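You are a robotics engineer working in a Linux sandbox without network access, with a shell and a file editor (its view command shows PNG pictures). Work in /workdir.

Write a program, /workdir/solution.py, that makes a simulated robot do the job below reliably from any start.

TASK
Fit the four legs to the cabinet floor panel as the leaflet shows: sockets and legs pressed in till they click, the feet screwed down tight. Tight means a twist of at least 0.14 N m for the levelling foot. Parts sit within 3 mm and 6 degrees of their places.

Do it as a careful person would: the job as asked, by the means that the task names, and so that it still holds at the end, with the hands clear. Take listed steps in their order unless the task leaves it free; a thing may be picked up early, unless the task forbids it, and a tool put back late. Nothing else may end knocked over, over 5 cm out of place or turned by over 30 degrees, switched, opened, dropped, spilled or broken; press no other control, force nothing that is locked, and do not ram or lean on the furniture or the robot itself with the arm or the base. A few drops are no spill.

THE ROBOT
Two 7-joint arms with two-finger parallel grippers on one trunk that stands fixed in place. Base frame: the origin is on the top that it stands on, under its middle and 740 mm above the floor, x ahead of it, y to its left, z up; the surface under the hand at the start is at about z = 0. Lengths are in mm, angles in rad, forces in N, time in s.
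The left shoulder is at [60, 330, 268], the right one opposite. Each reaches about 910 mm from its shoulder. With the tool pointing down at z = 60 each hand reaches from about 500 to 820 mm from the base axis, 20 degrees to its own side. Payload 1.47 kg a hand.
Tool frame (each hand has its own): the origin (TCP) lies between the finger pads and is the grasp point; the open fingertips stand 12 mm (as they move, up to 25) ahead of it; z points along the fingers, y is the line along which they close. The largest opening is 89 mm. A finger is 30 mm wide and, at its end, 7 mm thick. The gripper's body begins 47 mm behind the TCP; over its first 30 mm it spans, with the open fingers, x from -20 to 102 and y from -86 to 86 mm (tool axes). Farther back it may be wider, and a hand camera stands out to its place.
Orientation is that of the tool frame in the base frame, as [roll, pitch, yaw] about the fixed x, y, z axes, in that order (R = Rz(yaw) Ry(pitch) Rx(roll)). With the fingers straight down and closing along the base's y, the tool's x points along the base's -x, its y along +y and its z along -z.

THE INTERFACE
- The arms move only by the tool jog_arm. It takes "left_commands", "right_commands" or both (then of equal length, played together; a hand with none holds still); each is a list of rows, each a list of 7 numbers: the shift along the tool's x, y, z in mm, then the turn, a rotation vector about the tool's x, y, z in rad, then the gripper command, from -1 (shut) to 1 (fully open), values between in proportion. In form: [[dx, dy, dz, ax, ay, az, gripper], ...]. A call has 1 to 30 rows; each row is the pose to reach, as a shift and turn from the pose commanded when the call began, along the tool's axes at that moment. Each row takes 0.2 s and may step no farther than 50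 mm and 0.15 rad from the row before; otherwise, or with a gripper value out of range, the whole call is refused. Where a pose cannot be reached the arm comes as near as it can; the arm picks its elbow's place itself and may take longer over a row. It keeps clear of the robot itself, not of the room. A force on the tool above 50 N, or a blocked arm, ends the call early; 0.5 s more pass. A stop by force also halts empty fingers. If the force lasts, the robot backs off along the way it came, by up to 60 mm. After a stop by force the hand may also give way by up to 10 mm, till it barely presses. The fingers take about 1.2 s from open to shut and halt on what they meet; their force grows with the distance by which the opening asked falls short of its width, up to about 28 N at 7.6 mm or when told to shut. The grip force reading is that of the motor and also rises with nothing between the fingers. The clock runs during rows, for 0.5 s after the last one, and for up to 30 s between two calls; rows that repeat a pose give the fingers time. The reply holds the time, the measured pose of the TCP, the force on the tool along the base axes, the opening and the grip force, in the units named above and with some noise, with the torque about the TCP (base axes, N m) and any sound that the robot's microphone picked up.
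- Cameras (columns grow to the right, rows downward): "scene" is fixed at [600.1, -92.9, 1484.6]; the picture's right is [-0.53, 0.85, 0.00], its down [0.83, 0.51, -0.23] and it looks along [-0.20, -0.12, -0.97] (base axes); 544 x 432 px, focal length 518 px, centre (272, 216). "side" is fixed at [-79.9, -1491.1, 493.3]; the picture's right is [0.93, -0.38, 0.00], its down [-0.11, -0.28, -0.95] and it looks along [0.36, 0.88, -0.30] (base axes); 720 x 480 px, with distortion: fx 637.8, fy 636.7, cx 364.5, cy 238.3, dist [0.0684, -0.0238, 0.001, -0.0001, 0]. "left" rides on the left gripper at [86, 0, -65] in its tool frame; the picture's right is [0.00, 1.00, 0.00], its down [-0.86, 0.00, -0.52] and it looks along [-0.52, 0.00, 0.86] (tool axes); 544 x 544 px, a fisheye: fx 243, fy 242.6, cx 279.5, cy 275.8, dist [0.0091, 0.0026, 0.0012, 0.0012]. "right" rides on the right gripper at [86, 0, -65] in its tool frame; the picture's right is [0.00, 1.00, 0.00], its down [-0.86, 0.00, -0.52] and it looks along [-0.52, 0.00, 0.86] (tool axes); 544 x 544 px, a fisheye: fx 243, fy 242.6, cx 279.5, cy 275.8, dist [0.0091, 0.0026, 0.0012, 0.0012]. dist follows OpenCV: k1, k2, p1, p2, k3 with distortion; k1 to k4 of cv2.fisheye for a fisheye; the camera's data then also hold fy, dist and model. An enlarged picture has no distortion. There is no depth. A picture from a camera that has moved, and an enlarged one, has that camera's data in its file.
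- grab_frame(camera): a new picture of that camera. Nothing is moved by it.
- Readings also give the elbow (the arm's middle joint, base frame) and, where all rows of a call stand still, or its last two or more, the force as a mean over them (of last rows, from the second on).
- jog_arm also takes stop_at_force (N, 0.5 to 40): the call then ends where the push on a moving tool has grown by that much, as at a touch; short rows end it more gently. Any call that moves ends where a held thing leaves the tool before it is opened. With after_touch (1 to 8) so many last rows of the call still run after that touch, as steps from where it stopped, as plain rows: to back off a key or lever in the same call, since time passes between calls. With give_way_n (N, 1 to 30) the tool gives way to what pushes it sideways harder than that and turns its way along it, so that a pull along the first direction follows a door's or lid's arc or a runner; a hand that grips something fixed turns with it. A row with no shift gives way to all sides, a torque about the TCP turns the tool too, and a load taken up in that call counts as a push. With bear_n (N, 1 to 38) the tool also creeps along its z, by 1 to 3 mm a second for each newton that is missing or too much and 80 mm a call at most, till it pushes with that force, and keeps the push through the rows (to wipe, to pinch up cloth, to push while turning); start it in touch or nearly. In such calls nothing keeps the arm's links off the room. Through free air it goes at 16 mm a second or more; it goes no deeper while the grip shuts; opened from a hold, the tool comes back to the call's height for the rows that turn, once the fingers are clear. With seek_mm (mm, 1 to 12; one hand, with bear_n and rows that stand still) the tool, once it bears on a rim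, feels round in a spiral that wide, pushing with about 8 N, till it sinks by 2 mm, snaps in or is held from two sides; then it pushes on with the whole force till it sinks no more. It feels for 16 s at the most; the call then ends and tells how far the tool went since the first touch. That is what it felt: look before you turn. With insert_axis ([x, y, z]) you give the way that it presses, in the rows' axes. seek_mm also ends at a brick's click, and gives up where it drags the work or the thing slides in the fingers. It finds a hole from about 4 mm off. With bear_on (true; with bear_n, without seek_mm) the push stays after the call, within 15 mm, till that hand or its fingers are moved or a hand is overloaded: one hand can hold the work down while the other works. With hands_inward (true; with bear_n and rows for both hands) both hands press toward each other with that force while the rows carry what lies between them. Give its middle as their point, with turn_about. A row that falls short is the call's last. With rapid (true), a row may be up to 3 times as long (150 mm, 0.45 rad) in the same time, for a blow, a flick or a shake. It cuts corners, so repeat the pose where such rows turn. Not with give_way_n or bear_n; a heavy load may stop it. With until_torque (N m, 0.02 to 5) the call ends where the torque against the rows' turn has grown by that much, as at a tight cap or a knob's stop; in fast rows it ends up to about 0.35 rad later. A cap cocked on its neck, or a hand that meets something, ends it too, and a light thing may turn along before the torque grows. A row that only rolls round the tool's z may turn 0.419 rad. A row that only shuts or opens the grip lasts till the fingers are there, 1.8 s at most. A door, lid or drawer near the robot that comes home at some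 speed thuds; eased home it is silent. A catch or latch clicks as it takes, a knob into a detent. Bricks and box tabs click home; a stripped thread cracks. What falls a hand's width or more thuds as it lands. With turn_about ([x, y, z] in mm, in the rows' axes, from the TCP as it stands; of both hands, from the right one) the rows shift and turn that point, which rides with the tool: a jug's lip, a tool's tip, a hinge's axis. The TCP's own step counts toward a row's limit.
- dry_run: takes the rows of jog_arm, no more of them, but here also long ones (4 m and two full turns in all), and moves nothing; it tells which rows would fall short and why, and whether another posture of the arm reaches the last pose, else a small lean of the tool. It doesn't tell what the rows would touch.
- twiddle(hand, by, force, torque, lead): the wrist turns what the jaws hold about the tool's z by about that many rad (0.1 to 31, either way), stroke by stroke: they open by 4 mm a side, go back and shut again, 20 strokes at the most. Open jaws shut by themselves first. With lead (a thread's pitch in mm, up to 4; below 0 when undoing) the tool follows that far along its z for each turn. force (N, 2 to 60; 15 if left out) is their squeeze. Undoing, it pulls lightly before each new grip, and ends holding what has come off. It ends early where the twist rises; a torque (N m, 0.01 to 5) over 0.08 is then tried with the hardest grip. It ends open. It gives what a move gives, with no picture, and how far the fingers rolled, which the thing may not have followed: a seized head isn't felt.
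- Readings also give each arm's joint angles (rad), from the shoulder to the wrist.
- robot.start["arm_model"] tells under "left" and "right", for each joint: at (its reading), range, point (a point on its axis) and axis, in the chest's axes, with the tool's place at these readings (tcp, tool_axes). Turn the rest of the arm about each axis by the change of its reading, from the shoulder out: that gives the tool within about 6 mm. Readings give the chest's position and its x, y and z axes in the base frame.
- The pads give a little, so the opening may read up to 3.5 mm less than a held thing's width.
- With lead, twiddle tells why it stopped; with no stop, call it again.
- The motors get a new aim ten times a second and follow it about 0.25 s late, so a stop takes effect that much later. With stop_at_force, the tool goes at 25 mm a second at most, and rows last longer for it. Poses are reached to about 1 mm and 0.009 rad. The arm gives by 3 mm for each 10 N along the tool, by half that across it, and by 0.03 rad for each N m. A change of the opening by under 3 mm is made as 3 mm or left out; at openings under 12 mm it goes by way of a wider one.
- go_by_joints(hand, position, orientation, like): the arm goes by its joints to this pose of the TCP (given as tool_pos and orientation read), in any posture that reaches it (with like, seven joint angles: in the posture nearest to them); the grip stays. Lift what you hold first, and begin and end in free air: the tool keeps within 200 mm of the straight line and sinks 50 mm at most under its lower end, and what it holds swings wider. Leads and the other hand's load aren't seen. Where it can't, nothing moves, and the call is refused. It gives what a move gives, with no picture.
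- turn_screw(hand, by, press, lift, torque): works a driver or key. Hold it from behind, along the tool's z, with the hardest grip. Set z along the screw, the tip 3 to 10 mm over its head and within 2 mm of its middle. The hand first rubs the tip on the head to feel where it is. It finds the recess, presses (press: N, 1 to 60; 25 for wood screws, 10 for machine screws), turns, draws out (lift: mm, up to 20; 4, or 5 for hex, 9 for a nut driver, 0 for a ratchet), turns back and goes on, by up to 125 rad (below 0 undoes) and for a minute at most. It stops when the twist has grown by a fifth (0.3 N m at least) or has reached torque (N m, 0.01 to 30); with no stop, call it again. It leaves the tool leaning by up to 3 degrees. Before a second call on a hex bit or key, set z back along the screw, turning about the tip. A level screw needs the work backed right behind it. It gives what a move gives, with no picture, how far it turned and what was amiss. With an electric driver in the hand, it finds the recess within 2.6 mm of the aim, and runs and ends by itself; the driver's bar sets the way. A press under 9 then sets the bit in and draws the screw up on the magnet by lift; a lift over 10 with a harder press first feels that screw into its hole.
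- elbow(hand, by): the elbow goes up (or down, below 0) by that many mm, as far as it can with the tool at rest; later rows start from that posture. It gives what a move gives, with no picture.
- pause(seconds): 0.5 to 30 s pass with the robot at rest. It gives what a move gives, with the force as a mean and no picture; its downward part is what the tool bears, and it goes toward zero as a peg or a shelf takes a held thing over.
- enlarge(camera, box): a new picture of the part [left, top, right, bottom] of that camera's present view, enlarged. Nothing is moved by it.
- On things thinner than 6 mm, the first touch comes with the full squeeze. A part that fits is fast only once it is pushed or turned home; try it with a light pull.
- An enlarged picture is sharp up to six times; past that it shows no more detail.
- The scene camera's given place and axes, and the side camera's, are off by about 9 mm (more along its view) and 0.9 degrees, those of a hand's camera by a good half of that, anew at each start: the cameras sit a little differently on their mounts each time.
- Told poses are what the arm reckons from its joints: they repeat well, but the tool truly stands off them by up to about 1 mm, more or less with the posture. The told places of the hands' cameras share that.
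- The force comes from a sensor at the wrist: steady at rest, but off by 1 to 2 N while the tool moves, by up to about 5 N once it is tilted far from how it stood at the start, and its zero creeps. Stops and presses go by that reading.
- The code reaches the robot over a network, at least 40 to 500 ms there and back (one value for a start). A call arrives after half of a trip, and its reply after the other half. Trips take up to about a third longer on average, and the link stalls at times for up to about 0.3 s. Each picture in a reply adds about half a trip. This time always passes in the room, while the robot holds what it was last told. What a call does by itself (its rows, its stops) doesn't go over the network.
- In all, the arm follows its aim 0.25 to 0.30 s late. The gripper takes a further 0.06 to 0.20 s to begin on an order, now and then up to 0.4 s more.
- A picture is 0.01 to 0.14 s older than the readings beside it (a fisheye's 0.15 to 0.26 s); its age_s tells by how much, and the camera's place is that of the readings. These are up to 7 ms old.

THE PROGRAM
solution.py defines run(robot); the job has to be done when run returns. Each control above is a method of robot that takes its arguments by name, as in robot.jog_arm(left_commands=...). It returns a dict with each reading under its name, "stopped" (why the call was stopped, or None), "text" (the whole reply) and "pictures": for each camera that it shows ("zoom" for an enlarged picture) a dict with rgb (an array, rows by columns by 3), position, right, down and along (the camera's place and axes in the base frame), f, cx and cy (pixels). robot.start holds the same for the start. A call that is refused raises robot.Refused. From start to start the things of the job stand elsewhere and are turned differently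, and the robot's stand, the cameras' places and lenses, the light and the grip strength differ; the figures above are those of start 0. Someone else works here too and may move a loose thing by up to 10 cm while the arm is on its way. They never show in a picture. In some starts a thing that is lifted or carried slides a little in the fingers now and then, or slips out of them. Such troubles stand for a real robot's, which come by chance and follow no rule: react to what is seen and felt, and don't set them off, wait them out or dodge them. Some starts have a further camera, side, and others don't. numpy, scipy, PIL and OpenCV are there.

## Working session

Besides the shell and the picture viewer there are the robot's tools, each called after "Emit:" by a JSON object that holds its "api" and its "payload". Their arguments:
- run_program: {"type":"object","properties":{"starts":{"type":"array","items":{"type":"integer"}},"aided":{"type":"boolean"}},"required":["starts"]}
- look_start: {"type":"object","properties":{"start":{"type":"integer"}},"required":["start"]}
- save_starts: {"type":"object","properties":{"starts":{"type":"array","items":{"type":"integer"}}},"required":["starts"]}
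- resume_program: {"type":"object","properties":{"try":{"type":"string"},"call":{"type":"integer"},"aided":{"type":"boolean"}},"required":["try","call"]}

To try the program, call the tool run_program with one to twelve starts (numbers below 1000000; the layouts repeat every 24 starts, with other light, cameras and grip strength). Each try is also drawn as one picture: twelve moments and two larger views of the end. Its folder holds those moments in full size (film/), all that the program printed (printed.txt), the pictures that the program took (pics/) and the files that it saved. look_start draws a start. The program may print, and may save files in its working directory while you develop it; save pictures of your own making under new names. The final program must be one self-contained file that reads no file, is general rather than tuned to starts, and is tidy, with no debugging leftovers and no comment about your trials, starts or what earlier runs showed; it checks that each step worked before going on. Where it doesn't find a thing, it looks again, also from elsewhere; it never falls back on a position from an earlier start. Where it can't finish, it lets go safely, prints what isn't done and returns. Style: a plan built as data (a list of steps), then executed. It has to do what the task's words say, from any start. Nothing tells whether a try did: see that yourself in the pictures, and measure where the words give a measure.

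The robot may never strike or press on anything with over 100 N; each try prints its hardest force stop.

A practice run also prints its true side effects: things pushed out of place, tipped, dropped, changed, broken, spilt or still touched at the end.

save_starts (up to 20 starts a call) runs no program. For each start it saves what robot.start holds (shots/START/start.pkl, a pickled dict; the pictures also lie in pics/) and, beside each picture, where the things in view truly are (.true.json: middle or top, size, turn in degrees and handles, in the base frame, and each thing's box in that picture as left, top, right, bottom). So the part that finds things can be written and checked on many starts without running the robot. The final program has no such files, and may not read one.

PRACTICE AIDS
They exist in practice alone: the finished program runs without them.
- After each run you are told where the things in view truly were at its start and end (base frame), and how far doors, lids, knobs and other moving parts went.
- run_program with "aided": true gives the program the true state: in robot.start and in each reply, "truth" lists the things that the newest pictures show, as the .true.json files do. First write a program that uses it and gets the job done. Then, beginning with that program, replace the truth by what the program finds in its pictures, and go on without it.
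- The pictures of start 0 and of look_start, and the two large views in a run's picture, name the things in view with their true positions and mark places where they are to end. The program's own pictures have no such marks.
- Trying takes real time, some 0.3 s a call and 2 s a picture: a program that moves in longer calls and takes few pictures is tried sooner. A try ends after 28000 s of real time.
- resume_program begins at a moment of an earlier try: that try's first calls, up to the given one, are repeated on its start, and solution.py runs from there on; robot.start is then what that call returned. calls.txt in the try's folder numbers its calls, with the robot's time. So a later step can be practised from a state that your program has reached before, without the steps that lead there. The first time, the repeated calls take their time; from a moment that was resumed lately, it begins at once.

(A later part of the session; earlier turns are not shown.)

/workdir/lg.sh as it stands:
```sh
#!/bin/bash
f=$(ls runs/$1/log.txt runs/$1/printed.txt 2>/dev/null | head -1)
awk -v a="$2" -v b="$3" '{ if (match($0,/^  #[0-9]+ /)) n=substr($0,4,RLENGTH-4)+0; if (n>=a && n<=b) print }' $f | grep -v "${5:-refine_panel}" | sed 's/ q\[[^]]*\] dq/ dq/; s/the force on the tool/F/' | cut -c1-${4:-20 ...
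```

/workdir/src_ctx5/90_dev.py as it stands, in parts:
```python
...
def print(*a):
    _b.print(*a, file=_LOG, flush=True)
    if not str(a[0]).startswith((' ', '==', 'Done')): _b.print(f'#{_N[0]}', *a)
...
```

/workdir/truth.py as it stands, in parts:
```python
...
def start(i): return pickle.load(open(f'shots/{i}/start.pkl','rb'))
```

```bash
cd /workdir && ./lg.sh 023_start39 335 372 170; ./lg.sh 023_start39 530 560 170 | grep -v search; echo; ./lg.sh 023_start64 166 182 170 xxx; grep -n "fingers rolled" runs/023_start39/log.txt | wc -l
```

```text
  #336 pic 50 right
    find_hold (0.0s) end [ 0.09  0.   38.7 ] d [0.48 0.23 0.08] tilt 1.6 sup 0.88 hits 40
  #337 t755 jog r [ 180.2 -377.4  202.5] tilt1 w56.3 F[-0.1, -0.8, 0.4] 
  #338 t757 jog r [ 181.7 -377.9  171.6] tilt2 w56.3 F[0.1, -0.2, 0.2] {'stop_at_force': 5.0}
  #339 t758 jog r [ 180.6 -378.2  170.5] tilt2 w56.3 F[0.0, -0.2, 0.2] 
  #340 t761 jog r [ 180.9 -378.2  149. ] tilt2 w56.3 F[-0.6, -0.1, 1.3] {'stop_at_force': 5.0} STOP stopped in row 10 (right hand): touch
    stroke (0.0s) -2.2 1.5
  #341 t763 jog r [ 182.  -377.7  148.9] tilt2 w72.0 F[-0.1, -0.4, 0.4] 
  #342 t764 jog r [ 181.8 -377.3  148.6] tilt2 w72.0 F[0.2, -0.5, 0.5] 
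  #343 t767 twi r [ 181.7 -377.6  149.5] tilt2 w56.8 F[-0.1, -0.6, 0.6] {'by': np.float64(1.5000000000000002), 'torque': 0.22} q[ 0.95 -0.93 -0.71  2.85  2.54 -1.18 -2.34
  #344 t768 jog r [ 181.7 -377.6  149.4] tilt2 w69.2 F[0.1, -0.2, 0.4] 
    stroke (0.0s) -2.2 1.3
  #345 t770 jog r [ 181.2 -377.7  149.2] tilt2 w69.2 F[0.4, 0.2, 0.4] 
  #346 t790 twi r [ 181.8 -377.9  150.3] tilt2 w70.0 F[-0.1, -0.4, 0.6] {'by': np.float64(0.6500000000000001), 'torque': 0.22} q[ 1.07 -1.04 -0.76  2.87  2.48 -1.27 -2.49
  #347 t792 jog r [ 181.6 -377.7  149.5] tilt2 w70.0 F[-0.2, -0.1, 0.6] 
  #348 t805 twi r [ 181.8 -378.3  149.9] tilt2 w70.0 F[0.1, -0.4, 0.1] {'by': np.float64(0.6500000000000001), 'torque': 0.22} q[ 0.95 -0.93 -0.72  2.85  2.54 -1.18 -2.24]
  #349 t807 jog r [ 181.8 -378.3  149.5] tilt2 w70.0 F[0.1, -0.1, 0.5] 
  #350 t813 twi r [ 181.7 -378.   149.1] tilt2 w70.0 F[-0.2, -0.3, 0.7] {'by': np.float64(0.6500000000000001), 'torque': 0.22} q[ 0.64 -0.73 -0.6   2.81  2.7  -1.05 -1.54
  #351 t814 jog r [ 182.  -377.8  149.3] tilt2 w70.0 F[0.1, -0.2, 0.4] 
  #352 t828 twi r [ 181.8 -377.9  149.5] tilt2 w70.3 F[-0.2, -0.1, 0.5] {'by': np.float64(0.6500000000000001), 'torque': 0.22} q[ 0.81 -0.83 -0.67  2.83  2.62 -1.11 -1.85
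  #353 t829 jog r [ 181.9 -377.8  149.4] tilt2 w70.3 F[-0.1, 0.0, 0.5] 
  #354 t843 twi r [ 181.7 -377.8  149.8] tilt2 w69.7 F[0.2, -0.3, 0.6] {'by': np.float64(0.6500000000000001), 'torque': 0.22} q[ 0.96 -0.94 -0.73  2.85  2.54 -1.19 -2.15]
  #355 t844 jog r [ 182.6 -378.5  149.6] tilt2 w69.7 F[0.0, -0.2, 0.4] 
  #356 t846 jog r [ 180.5 -377.8  147.5] tilt0 w69.7 F[-0.2, -0.3, 0.7] 
  #357 t849 twi r [ 180.6 -377.8  147.1] tilt0 w56.3 F[-0.3, 0.2, 0.6] {'by': np.float64(0.6500000000000001), 'torque': 0.22} q[ 0.97 -0.99 -0.71  2.88  2.52 -1.2  -1.82]
  #358 t850 jog r [ 180.6 -377.8  147.1] tilt0 w68.9 F[-0.2, 0.0, 0.5] 
    stroke (0.0s) -2.2 1.3
  #359 t852 jog r [ 180.6 -377.8  147. ] tilt0 w68.9 F[-0.2, 0.0, 0.6] 
  #360 t855 twi r [ 180.6 -377.8  147.2] tilt0 w56.0 F[0.0, 0.1, 0.8] {'by': np.float64(0.6500000000000001), 'torque': 0.22} q[ 0.98 -1.   -0.71  2.88  2.51 -1.21 -1.85] 
  #361 t856 jog r [ 180.6 -377.8  147.1] tilt0 w68.9 F[-0.2, -0.1, 0.6] 
    stroke (0.0s) -2.2 1.3
  #362 t858 jog r [ 180.6 -377.8  147.1] tilt0 w68.9 F[0.1, -0.2, 0.5] 
  #363 t860 twi r [ 180.6 -377.8  147.2] tilt0 w56.3 F[0.1, -0.2, 0.6] {'by': np.float64(0.6500000000000001), 'torque': 0.22} q[ 0.99 -1.   -0.71  2.88  2.51 -1.21 -1.87]
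  #364 t862 jog r [ 180.5 -377.8  147.2] tilt0 w68.9 F[0.1, -0.2, 0.5] 
    stroke (0.0s) -2.2 1.3
  #365 t863 jog r [ 180.5 -377.8  147.1] tilt0 w68.9 F[0.0, -0.4, 0.7] 
  #366 t866 twi r [ 180.5 -377.8  147.3] tilt0 w56.3 F[0.2, -0.2, 1.1] {'by': np.float64(0.6500000000000001), 'torque': 0.22} q[ 0.99 -1.01 -0.71  2.88  2.51 -1.21 -1.87]
  #367 t868 jog r [ 180.5 -377.8  147.3] tilt0 w68.9 F[0.1, -0.3, 0.8] 
    stroke (0.0s) -2.2 1.3
  #368 t869 jog r [ 180.5 -377.8  147.3] tilt0 w68.9 F[0.0, -0.2, 0.7] 
  #369 t872 twi r [ 180.6 -377.8  147.5] tilt0 w56.3 F[0.0, -0.3, 1.1] {'by': np.float64(0.6500000000000001), 'torque': 0.22} q[ 0.99 -1.01 -0.71  2.88  2.51 -1.21 -1.87]
  #370 t874 jog r [ 180.5 -377.8  147.4] tilt0 w68.9 F[-0.2, -0.3, 0.9] 
    stroke (0.0s) -2.2 1.3
  #371 t875 jog r [ 180.6 -377.8  147.4] tilt0 w68.9 F[0.0, -0.4, 0.7] 
  #372 t878 twi r [ 180.6 -377.8  147.7] tilt0 w56.3 F[-0.3, 0.0, 0.9] {'by': np.float64(0.6500000000000001), 'torque': 0.22} q[ 0.99 -1.01 -0.71  2.88  2.51 -1.22 -1.88]
  #530 t1435 jog r [ 179.7 -377.9  141.2] tilt0 w68.9 F[-0.4, -0.1, 0.9] 
  #531 t1437 twi r [ 179.8 -378.   141.6] tilt0 w56.3 F[-0.4, -0.2, 0.9] {'by': np.float64(0.7000000000000001), 'torque': 0.22} q[ 1.09 -1.11 -0.76  2.92  2.44 -1.28 -2.1
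  #532 t1439 jog r [ 179.8 -377.9  141.6] tilt0 w68.9 F[-0.4, -0.1, 0.6] 
    stroke (0.0s) -2.2 1.4
  #533 t1440 jog r [ 179.6 -377.7  140.9] tilt0 w68.9 F[-0.5, -0.4, 0.8] 
  #534 t1459 twi r [ 180.  -377.7  141.4] tilt0 w69.7 F[-0.5, -0.4, 0.5] {'by': np.float64(0.7000000000000001), 'torque': 0.22} q[ 1.07 -1.09 -0.75  2.92  2.45 -1.26 -2.2
  #535 t1461 jog r [ 180.  -377.7  141. ] tilt0 w69.7 F[-0.4, -0.3, 0.6] 
  #536 t1481 twi r [ 179.6 -377.7  141.7] tilt0 w70.3 F[-0.8, -0.1, 0.9] {'by': np.float64(0.7000000000000001), 'torque': 0.22} q[ 1.11 -1.13 -0.76  2.93  2.43 -1.29 -2.2
  #537 t1482 jog r [ 179.8 -377.8  144.7] tilt0 w70.3 F[-0.7, -0.4, 0.7] 
  #538 t1484 jog r [ 179.8 -377.8  144.6] tilt0 w88.5 F[-0.5, -0.6, 0.7] 
  #540 pic 51 right
    seat_error (0.0s) 2.2 sup 0.55
    notice (0.1s)  | loose ff doubts 8
screw down foot 2: the foot in hole 2 is not fast
  #541 t1488 go_ r [ 179.6 -378.8  224.2] tilt1 w88.5 F[-0.5, 0.1, 0.8]  dq0.01 dp1.6
  #542 t1490 go_ r [ 180.9 -378.4  221. ] tilt0 w88.5 F[-0.7, -0.3, 0.8]  dq0.01 dp0.8
  #543 t1491 jog r [ 180.5 -378.6  255.8] tilt0 w88.5 F[-0.8, -0.1, 0.8] 
  #545 pic 52 right
  #546 t1496 jog r [ 181.2 -377.2  221.7] tilt0 w88.5 F[-0.7, -0.2, 0.9] 
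  #547 t1500 jog r [ 180.9 -377.6  143.6] tilt0 w88.5 F[-0.7, -0.3, 0.9] {'stop_at_force': 5.0}
    stroke (0.0s) -2.2 1.0
  #548 t1502 jog r [ 181.1 -377.7  144. ] tilt0 w88.5 F[-1.0, -0.3, 1.1] 
  #549 t1522 twi r [ 180.7 -378.2  144.6] tilt0 w56.8 F[-1.0, -0.1, 1.0] {'by': np.float64(1.0000000000000002), 'torque': 0.22} q[ 1.12 -1.13 -0.76  2.92  2.44 -1.3  -1.9
  #550 t1523 jog r [ 180.7 -378.2  144.6] tilt0 w69.2 F[-0.6, 0.0, 0.8] 
    stroke (0.0s) -2.2 1.4
  #551 t1524 jog r [ 180.7 -378.2  144.3] tilt0 w69.2 F[-0.3, -0.1, 1.1] 
  #552 t1544 twi r [ 180.6 -378.3  145.1] tilt0 w70.3 F[-0.4, -0.5, 0.8] {'by': np.float64(0.7000000000000001), 'torque': 0.22} q[ 1.17 -1.19 -0.77  2.92  2.41 -1.34 -2.2
  #553 t1545 jog r [ 180.4 -378.2  144.9] tilt0 w70.3 F[-0.2, -0.1, 0.8] 
  #554 t1548 twi r [ 180.3 -378.3  145.2] tilt0 w56.8 F[0.0, -0.3, 1.1] {'by': np.float64(0.7000000000000001), 'torque': 0.22} q[ 1.13 -1.15 -0.76  2.92  2.43 -1.31 -2.17
  #555 t1550 jog r [ 180.5 -378.2  144.1] tilt0 w69.2 F[-0.2, -0.3, 0.6] 
    stroke (0.0s) -2.2 1.5
  #556 t1551 jog r [ 180.4 -378.1  144.5] tilt0 w69.2 F[-0.2, -0.2, 0.8] 
  #557 t1554 twi r [ 180.3 -378.1  144.6] tilt0 w56.8 F[-0.4, -0.5, 1.3] {'by': np.float64(0.7500000000000001), 'torque': 0.22} q[ 1.13 -1.15 -0.76  2.92  2.43 -1.31 -2.1
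  #558 t1555 jog r [ 180.4 -378.1  144.6] tilt0 w69.2 F[-0.4, -0.3, 0.8] 
    stroke (0.0s) -2.2 1.5
  #559 t1556 jog r [ 180.4 -378.1  144.6] tilt0 w69.2 F[-0.4, -0.1, 1.0] 
  #560 t1559 twi r [ 180.2 -378.3  144.9] tilt0 w56.8 F[-0.3, -0.5, 1.2] {'by': np.float64(0.7500000000000001), 'torque': 0.22} q[ 1.13 -1.15 -0.76  2.92  2.43 -1.31 -2.1

  #166 t310 jog r [157.2  -0.8  32.6] tilt45 w52.3 F[2.0, 0.3, -1.1] {'stop_at_force': 6.0}
  #167 t312 jog r [157.2  -1.   32.7] tilt45 w32.4 F[2.1, 0.1, -0.7] 
  #168 t314 jog r [157.4  -0.7 133.4] tilt45 w32.4 F[2.3, 0.0, -1.0] 
  #169 t319 go_ r [292.  -62.6 171.2] tilt45 w32.4 F[1.6, 0.1, -1.3]  dq0.01 dp0.6
  #171 pic 35 right
    find_hold (0.1s) end [35.44  0.   58.61] d [-0.93 -0.24  1.4 ] tilt -0.8 sup 0.66 hits 39
    refine_panel (0.0s) (369.1,-245.4,90.9) moved 5.7 sup 0.43 hits 157
  #173 pic 36 scene
    refine_panel (0.0s) (369.1,-245.5,90.9) moved 15.5 sup 0.43 hits 158
press in leg 1: the panel is not where it was
  #174 t328 go_ r [274.6  80.8 131.8] tilt46 w32.4 F[2.6, 0.2, -1.0]  dq0.02 dp1.5
  #175 t333 jog r [274.8  79.4  32.4] tilt46 w32.4 F[2.0, -0.2, 0.1] {'stop_at_force': 5.0} STOP stopped in row 4 (right hand): touch
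  #176 t334 jog r [274.8  79.4  32.4] tilt46 w48.0 F[2.1, 0.1, -0.5] 
  #177 t336 jog r [274.4  79.2 132.3] tilt46 w48.0 F[1.7, 0.0, -0.4] 
    transfer (0.3s) left l0(382,248,27)r228e3.3 angle -45 open 52.5 cost 1.2 hole [280.95 -70.13] spot None
  #178 t339 go_ r [ 417.7 -398.   245.1] tilt19 w48.0 F[0.6, -0.4, 0.2]  dq0.04 dp1.3
  #179 t343 go_ r [  78.5 -579.4  312.9] tilt0 w48.0 F[0.5, -0.2, -0.3]  dq0.02 dp0.9
  #180 t347 go_ l [394.4 254.8 132. ] tilt45 w88.9 F[-0.6, -0.1, 1.1]  dq0.02 dp0.4
  #182 pic 37 left
    refine_panel (0.0s) (364.6,-248.9,89.8) moved 4.9 sup 0.92 hits 251
    search (0.1s) f0(435,60)r312e0.8 l0(384,246,26)r239e0.2 l0(258,81,0)r315e1.2
    notice (0.2s)  | loose ffffllll doubts 3
117
```

```bash
cd /workdir && sed -n '411,415p' runs/023_start68/calls.txt && cat > solution.py <<'E'
import numpy as np
def run(robot):
    def panel():
        r=robot.grab_frame(camera='scene')
        return [(t['centre'],t['yaw']) for t in r.get('truth',[]) if 'panel' in t['name']]
    print(robot.start['left_moment'],robot.start['left_joint angles'],panel())
    r=robot.jog_arm(left_commands=[[0,0,0,0,0,0,-1]]); print('shut',r['left_gripper_width'],r['left_force'],r['left_moment'])
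    for i in range(16):
        r=robot.jog_arm(left_commands=[[0,0,0.012*k,0,0,0.025*k,-1] for k in (1,2)]+[[0,0,0.024,0,0,0.05,-1]]*2)
        print(i,r['left_joint angles'][6],r['left_gripper_width'],r['left_force'],r['left_moment'],r['stopped'],r.get('heard'),panel() if abs(r['left_moment'][2])>0.08 else '')
        if abs(r['left_moment'][2])>0.6: break
    r=robot.jog_arm(left_commands=[[0,0,0,0,0,0,0.6]]); print('open',r['left_moment'],panel())
E
```

```text
411 932.6 s twiddle
412 934.6 s jog_arm
413 935.4 s jog_arm
414 949.7 s twiddle
415 950.7 s jog_arm
```

Emit:
{"api": "resume_program", "payload": {"try": "runs/023_start68", "call": 413, "aided": true}}

```text
start 68: the program ran to its end; ended at 961 s after 20 calls; force stops 0; side effects: none; picture: runs/024_start68/film.png
truly, at the start (base frame, mm): cabinet floor panel middle [409.0, 314.0, 9.0], turned 134.0 degrees; corner socket middle [614.0, 512.0, 22.0], turned -68.0 degrees; threaded leg middle [689.0, 342.0, 16.0], turned -127.0 degrees; levelling foot middle [500.0, 578.0, 20.0], turned -160.0 degrees; corner socket middle [90.0, -47.0, 22.0], turned 112.0 degrees; threaded leg middle [182.0, 77.0, 16.0], turned 32.0 degrees; levelling foot middle [404.0, -148.0, 20.0], turned 80.0 degrees; corner socket middle [584.0, 417.0, 22.0], turned -125.0 degrees; threaded leg middle [817.0, 411.0, 16.0], turned 123.0 degrees; levelling foot middle [721.0, 568.0, 20.0], turned 104.0 degrees; corner socket middle [59.0, 92.0, 22.0], turned -35.0 degrees; threaded leg middle [228.0, -77.0, 16.0], turned 64.0 degrees; levelling foot middle [374.0, -28.0, 20.0], turned -71.0 degrees; leaflet middle [693.0, 36.0, 133.0], turned -128.0 degrees
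truly, at the end (base frame, mm): cabinet floor panel middle [377.0, 305.0, 9.0], turned 125.0 degrees; corner socket middle [347.0, 497.0, 28.0], turned -64.0 degrees; threaded leg middle [546.0, 210.0, 76.0], turned 26.0 degrees; levelling foot middle [347.0, 497.0, 121.0], turned -163.0 degrees; corner socket middle [406.0, 113.0, 28.0], turned 128.0 degrees; threaded leg middle [207.0, 401.0, 76.0], turned -49.0 degrees; levelling foot middle [406.0, 113.0, 121.0], turned 110.0 degrees; corner socket middle [546.0, 210.0, 28.0], turned -162.0 degrees; threaded leg middle [347.0, 497.0, 76.0], turned 43.0 degrees; levelling foot middle [546.0, 210.0, 121.0], turned 33.0 degrees; corner socket middle [207.0, 401.0, 28.0], turned -106.0 degrees; threaded leg middle [406.0, 113.0, 76.0], turned -53.0 degrees; levelling foot middle [207.0, 401.0, 121.0], turned -49.0 degrees; tape measure middle [338.0, -427.0, 17.0], turned -110.0 degrees
[0.03, -0.11, -0.01] [-0.565, -0.332, 0.035, 2.642, 0.012, 0.838, 1.702] [([376.0, 304.0, 9.0], 125.0)]
shut 57.3 [-5.1, -4.1, 3.1] [-0.13, 0.07, -0.02]
0 1.655 57.3 [-5.6, -3.6, 3.0] [0.0, 0.07, 0.01] None None 
1 1.606 57.3 [-5.4, -3.9, 3.2] [-0.01, 0.04, 0.01] None None 
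2 1.559 57.3 [-4.8, -4.4, 3.1] [-0.01, 0.09, 0.01] None None 
3 1.518 57.3 [-5.0, -3.9, 3.3] [-0.03, 0.09, 0.01] None None 
4 1.466 57.3 [-3.4, -2.7, 2.0] [-0.03, -0.01, 0.01] None None 
5 1.421 57.3 [-3.1, -3.3, 2.1] [0.0, 0.04, 0.0] None None 
6 1.377 57.3 [-3.2, -2.8, 2.0] [-0.09, 0.02, 0.0] None None 
7 1.326 57.3 [-2.7, -1.4, 1.5] [0.05, -0.03, 0.01] None None 
8 1.283 57.3 [-3.5, -1.5, 1.5] [0.11, -0.09, 0.01] None None 
9 1.229 57.3 [-3.4, -3.0, 2.0] [-0.03, 0.05, 0.05] None None 
10 1.183 57.3 [-3.1, -3.9, 2.0] [-0.01, 0.03, 0.04] None None 
11 1.138 57.3 [-3.2, -4.4, 1.5] [0.06, -0.13, 0.04] None None 
12 1.089 57.3 [-3.3, -3.6, 2.2] [0.02, 0.05, 0.05] None None 
13 1.047 57.3 [-3.7, -3.0, 2.0] [-0.02, 0.01, 0.04] None None 
14 0.998 57.3 [-3.5, -3.1, 2.1] [-0.07, 0.01, 0.04] None None 
15 0.951 57.3 [-3.4, -3.5, 2.1] [-0.03, 0.01, 0.05] None None 
open [0.01, -0.13, -0.02] [([377.0, 305.0, 9.0], 125.0)]
```

```bash
cd /workdir; ls; wc -l src/*.py; ls runs | tail -30
```

```text
ba2.py
ba_test.py
build.py
cam.py
dg.py
edit.py
kin.py
lg.sh
m1.png
m2.png
m3.png
m4.png
maps.png
maps.py
meas.py
mm.py
montage.py
ov.py
ov2.py
p1.txt
p2.txt
p3.txt
pics
replay.py
runs
shots
solution.py
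src
src_ctx4
src_ctx5
start0
stats1.py
t_dbg.py
t_find.py
t_hold.py
t_hold2.py
t_hole.py
t_kin.py
t_mast.py
t_parts.py
t_plan.py
t_rec.py
t_self.py
t_tmp.py
t_world.py
truth.py
util.py
worlds.pkl
   496 src/10_model.py
   376 src/20_vision.py
   164 src/30_parts.py
   477 src/40_plan.py
    84 src/50_rig.py
   561 src/60_job.py
    87 src/90_dev.py
  2245 total
021_start21
021_start22
021_start23
021_start8
021_start9
022_start24
022_start27
022_start32
022_start35
022_start36
022_start37
022_start39
022_start40
022_start41
022_start44
022_start45
022_start46
023_start39
023_start41
023_start49
023_start50
023_start52
023_start53
023_start54
023_start55
023_start64
023_start65
023_start67
023_start68
024_start68
```

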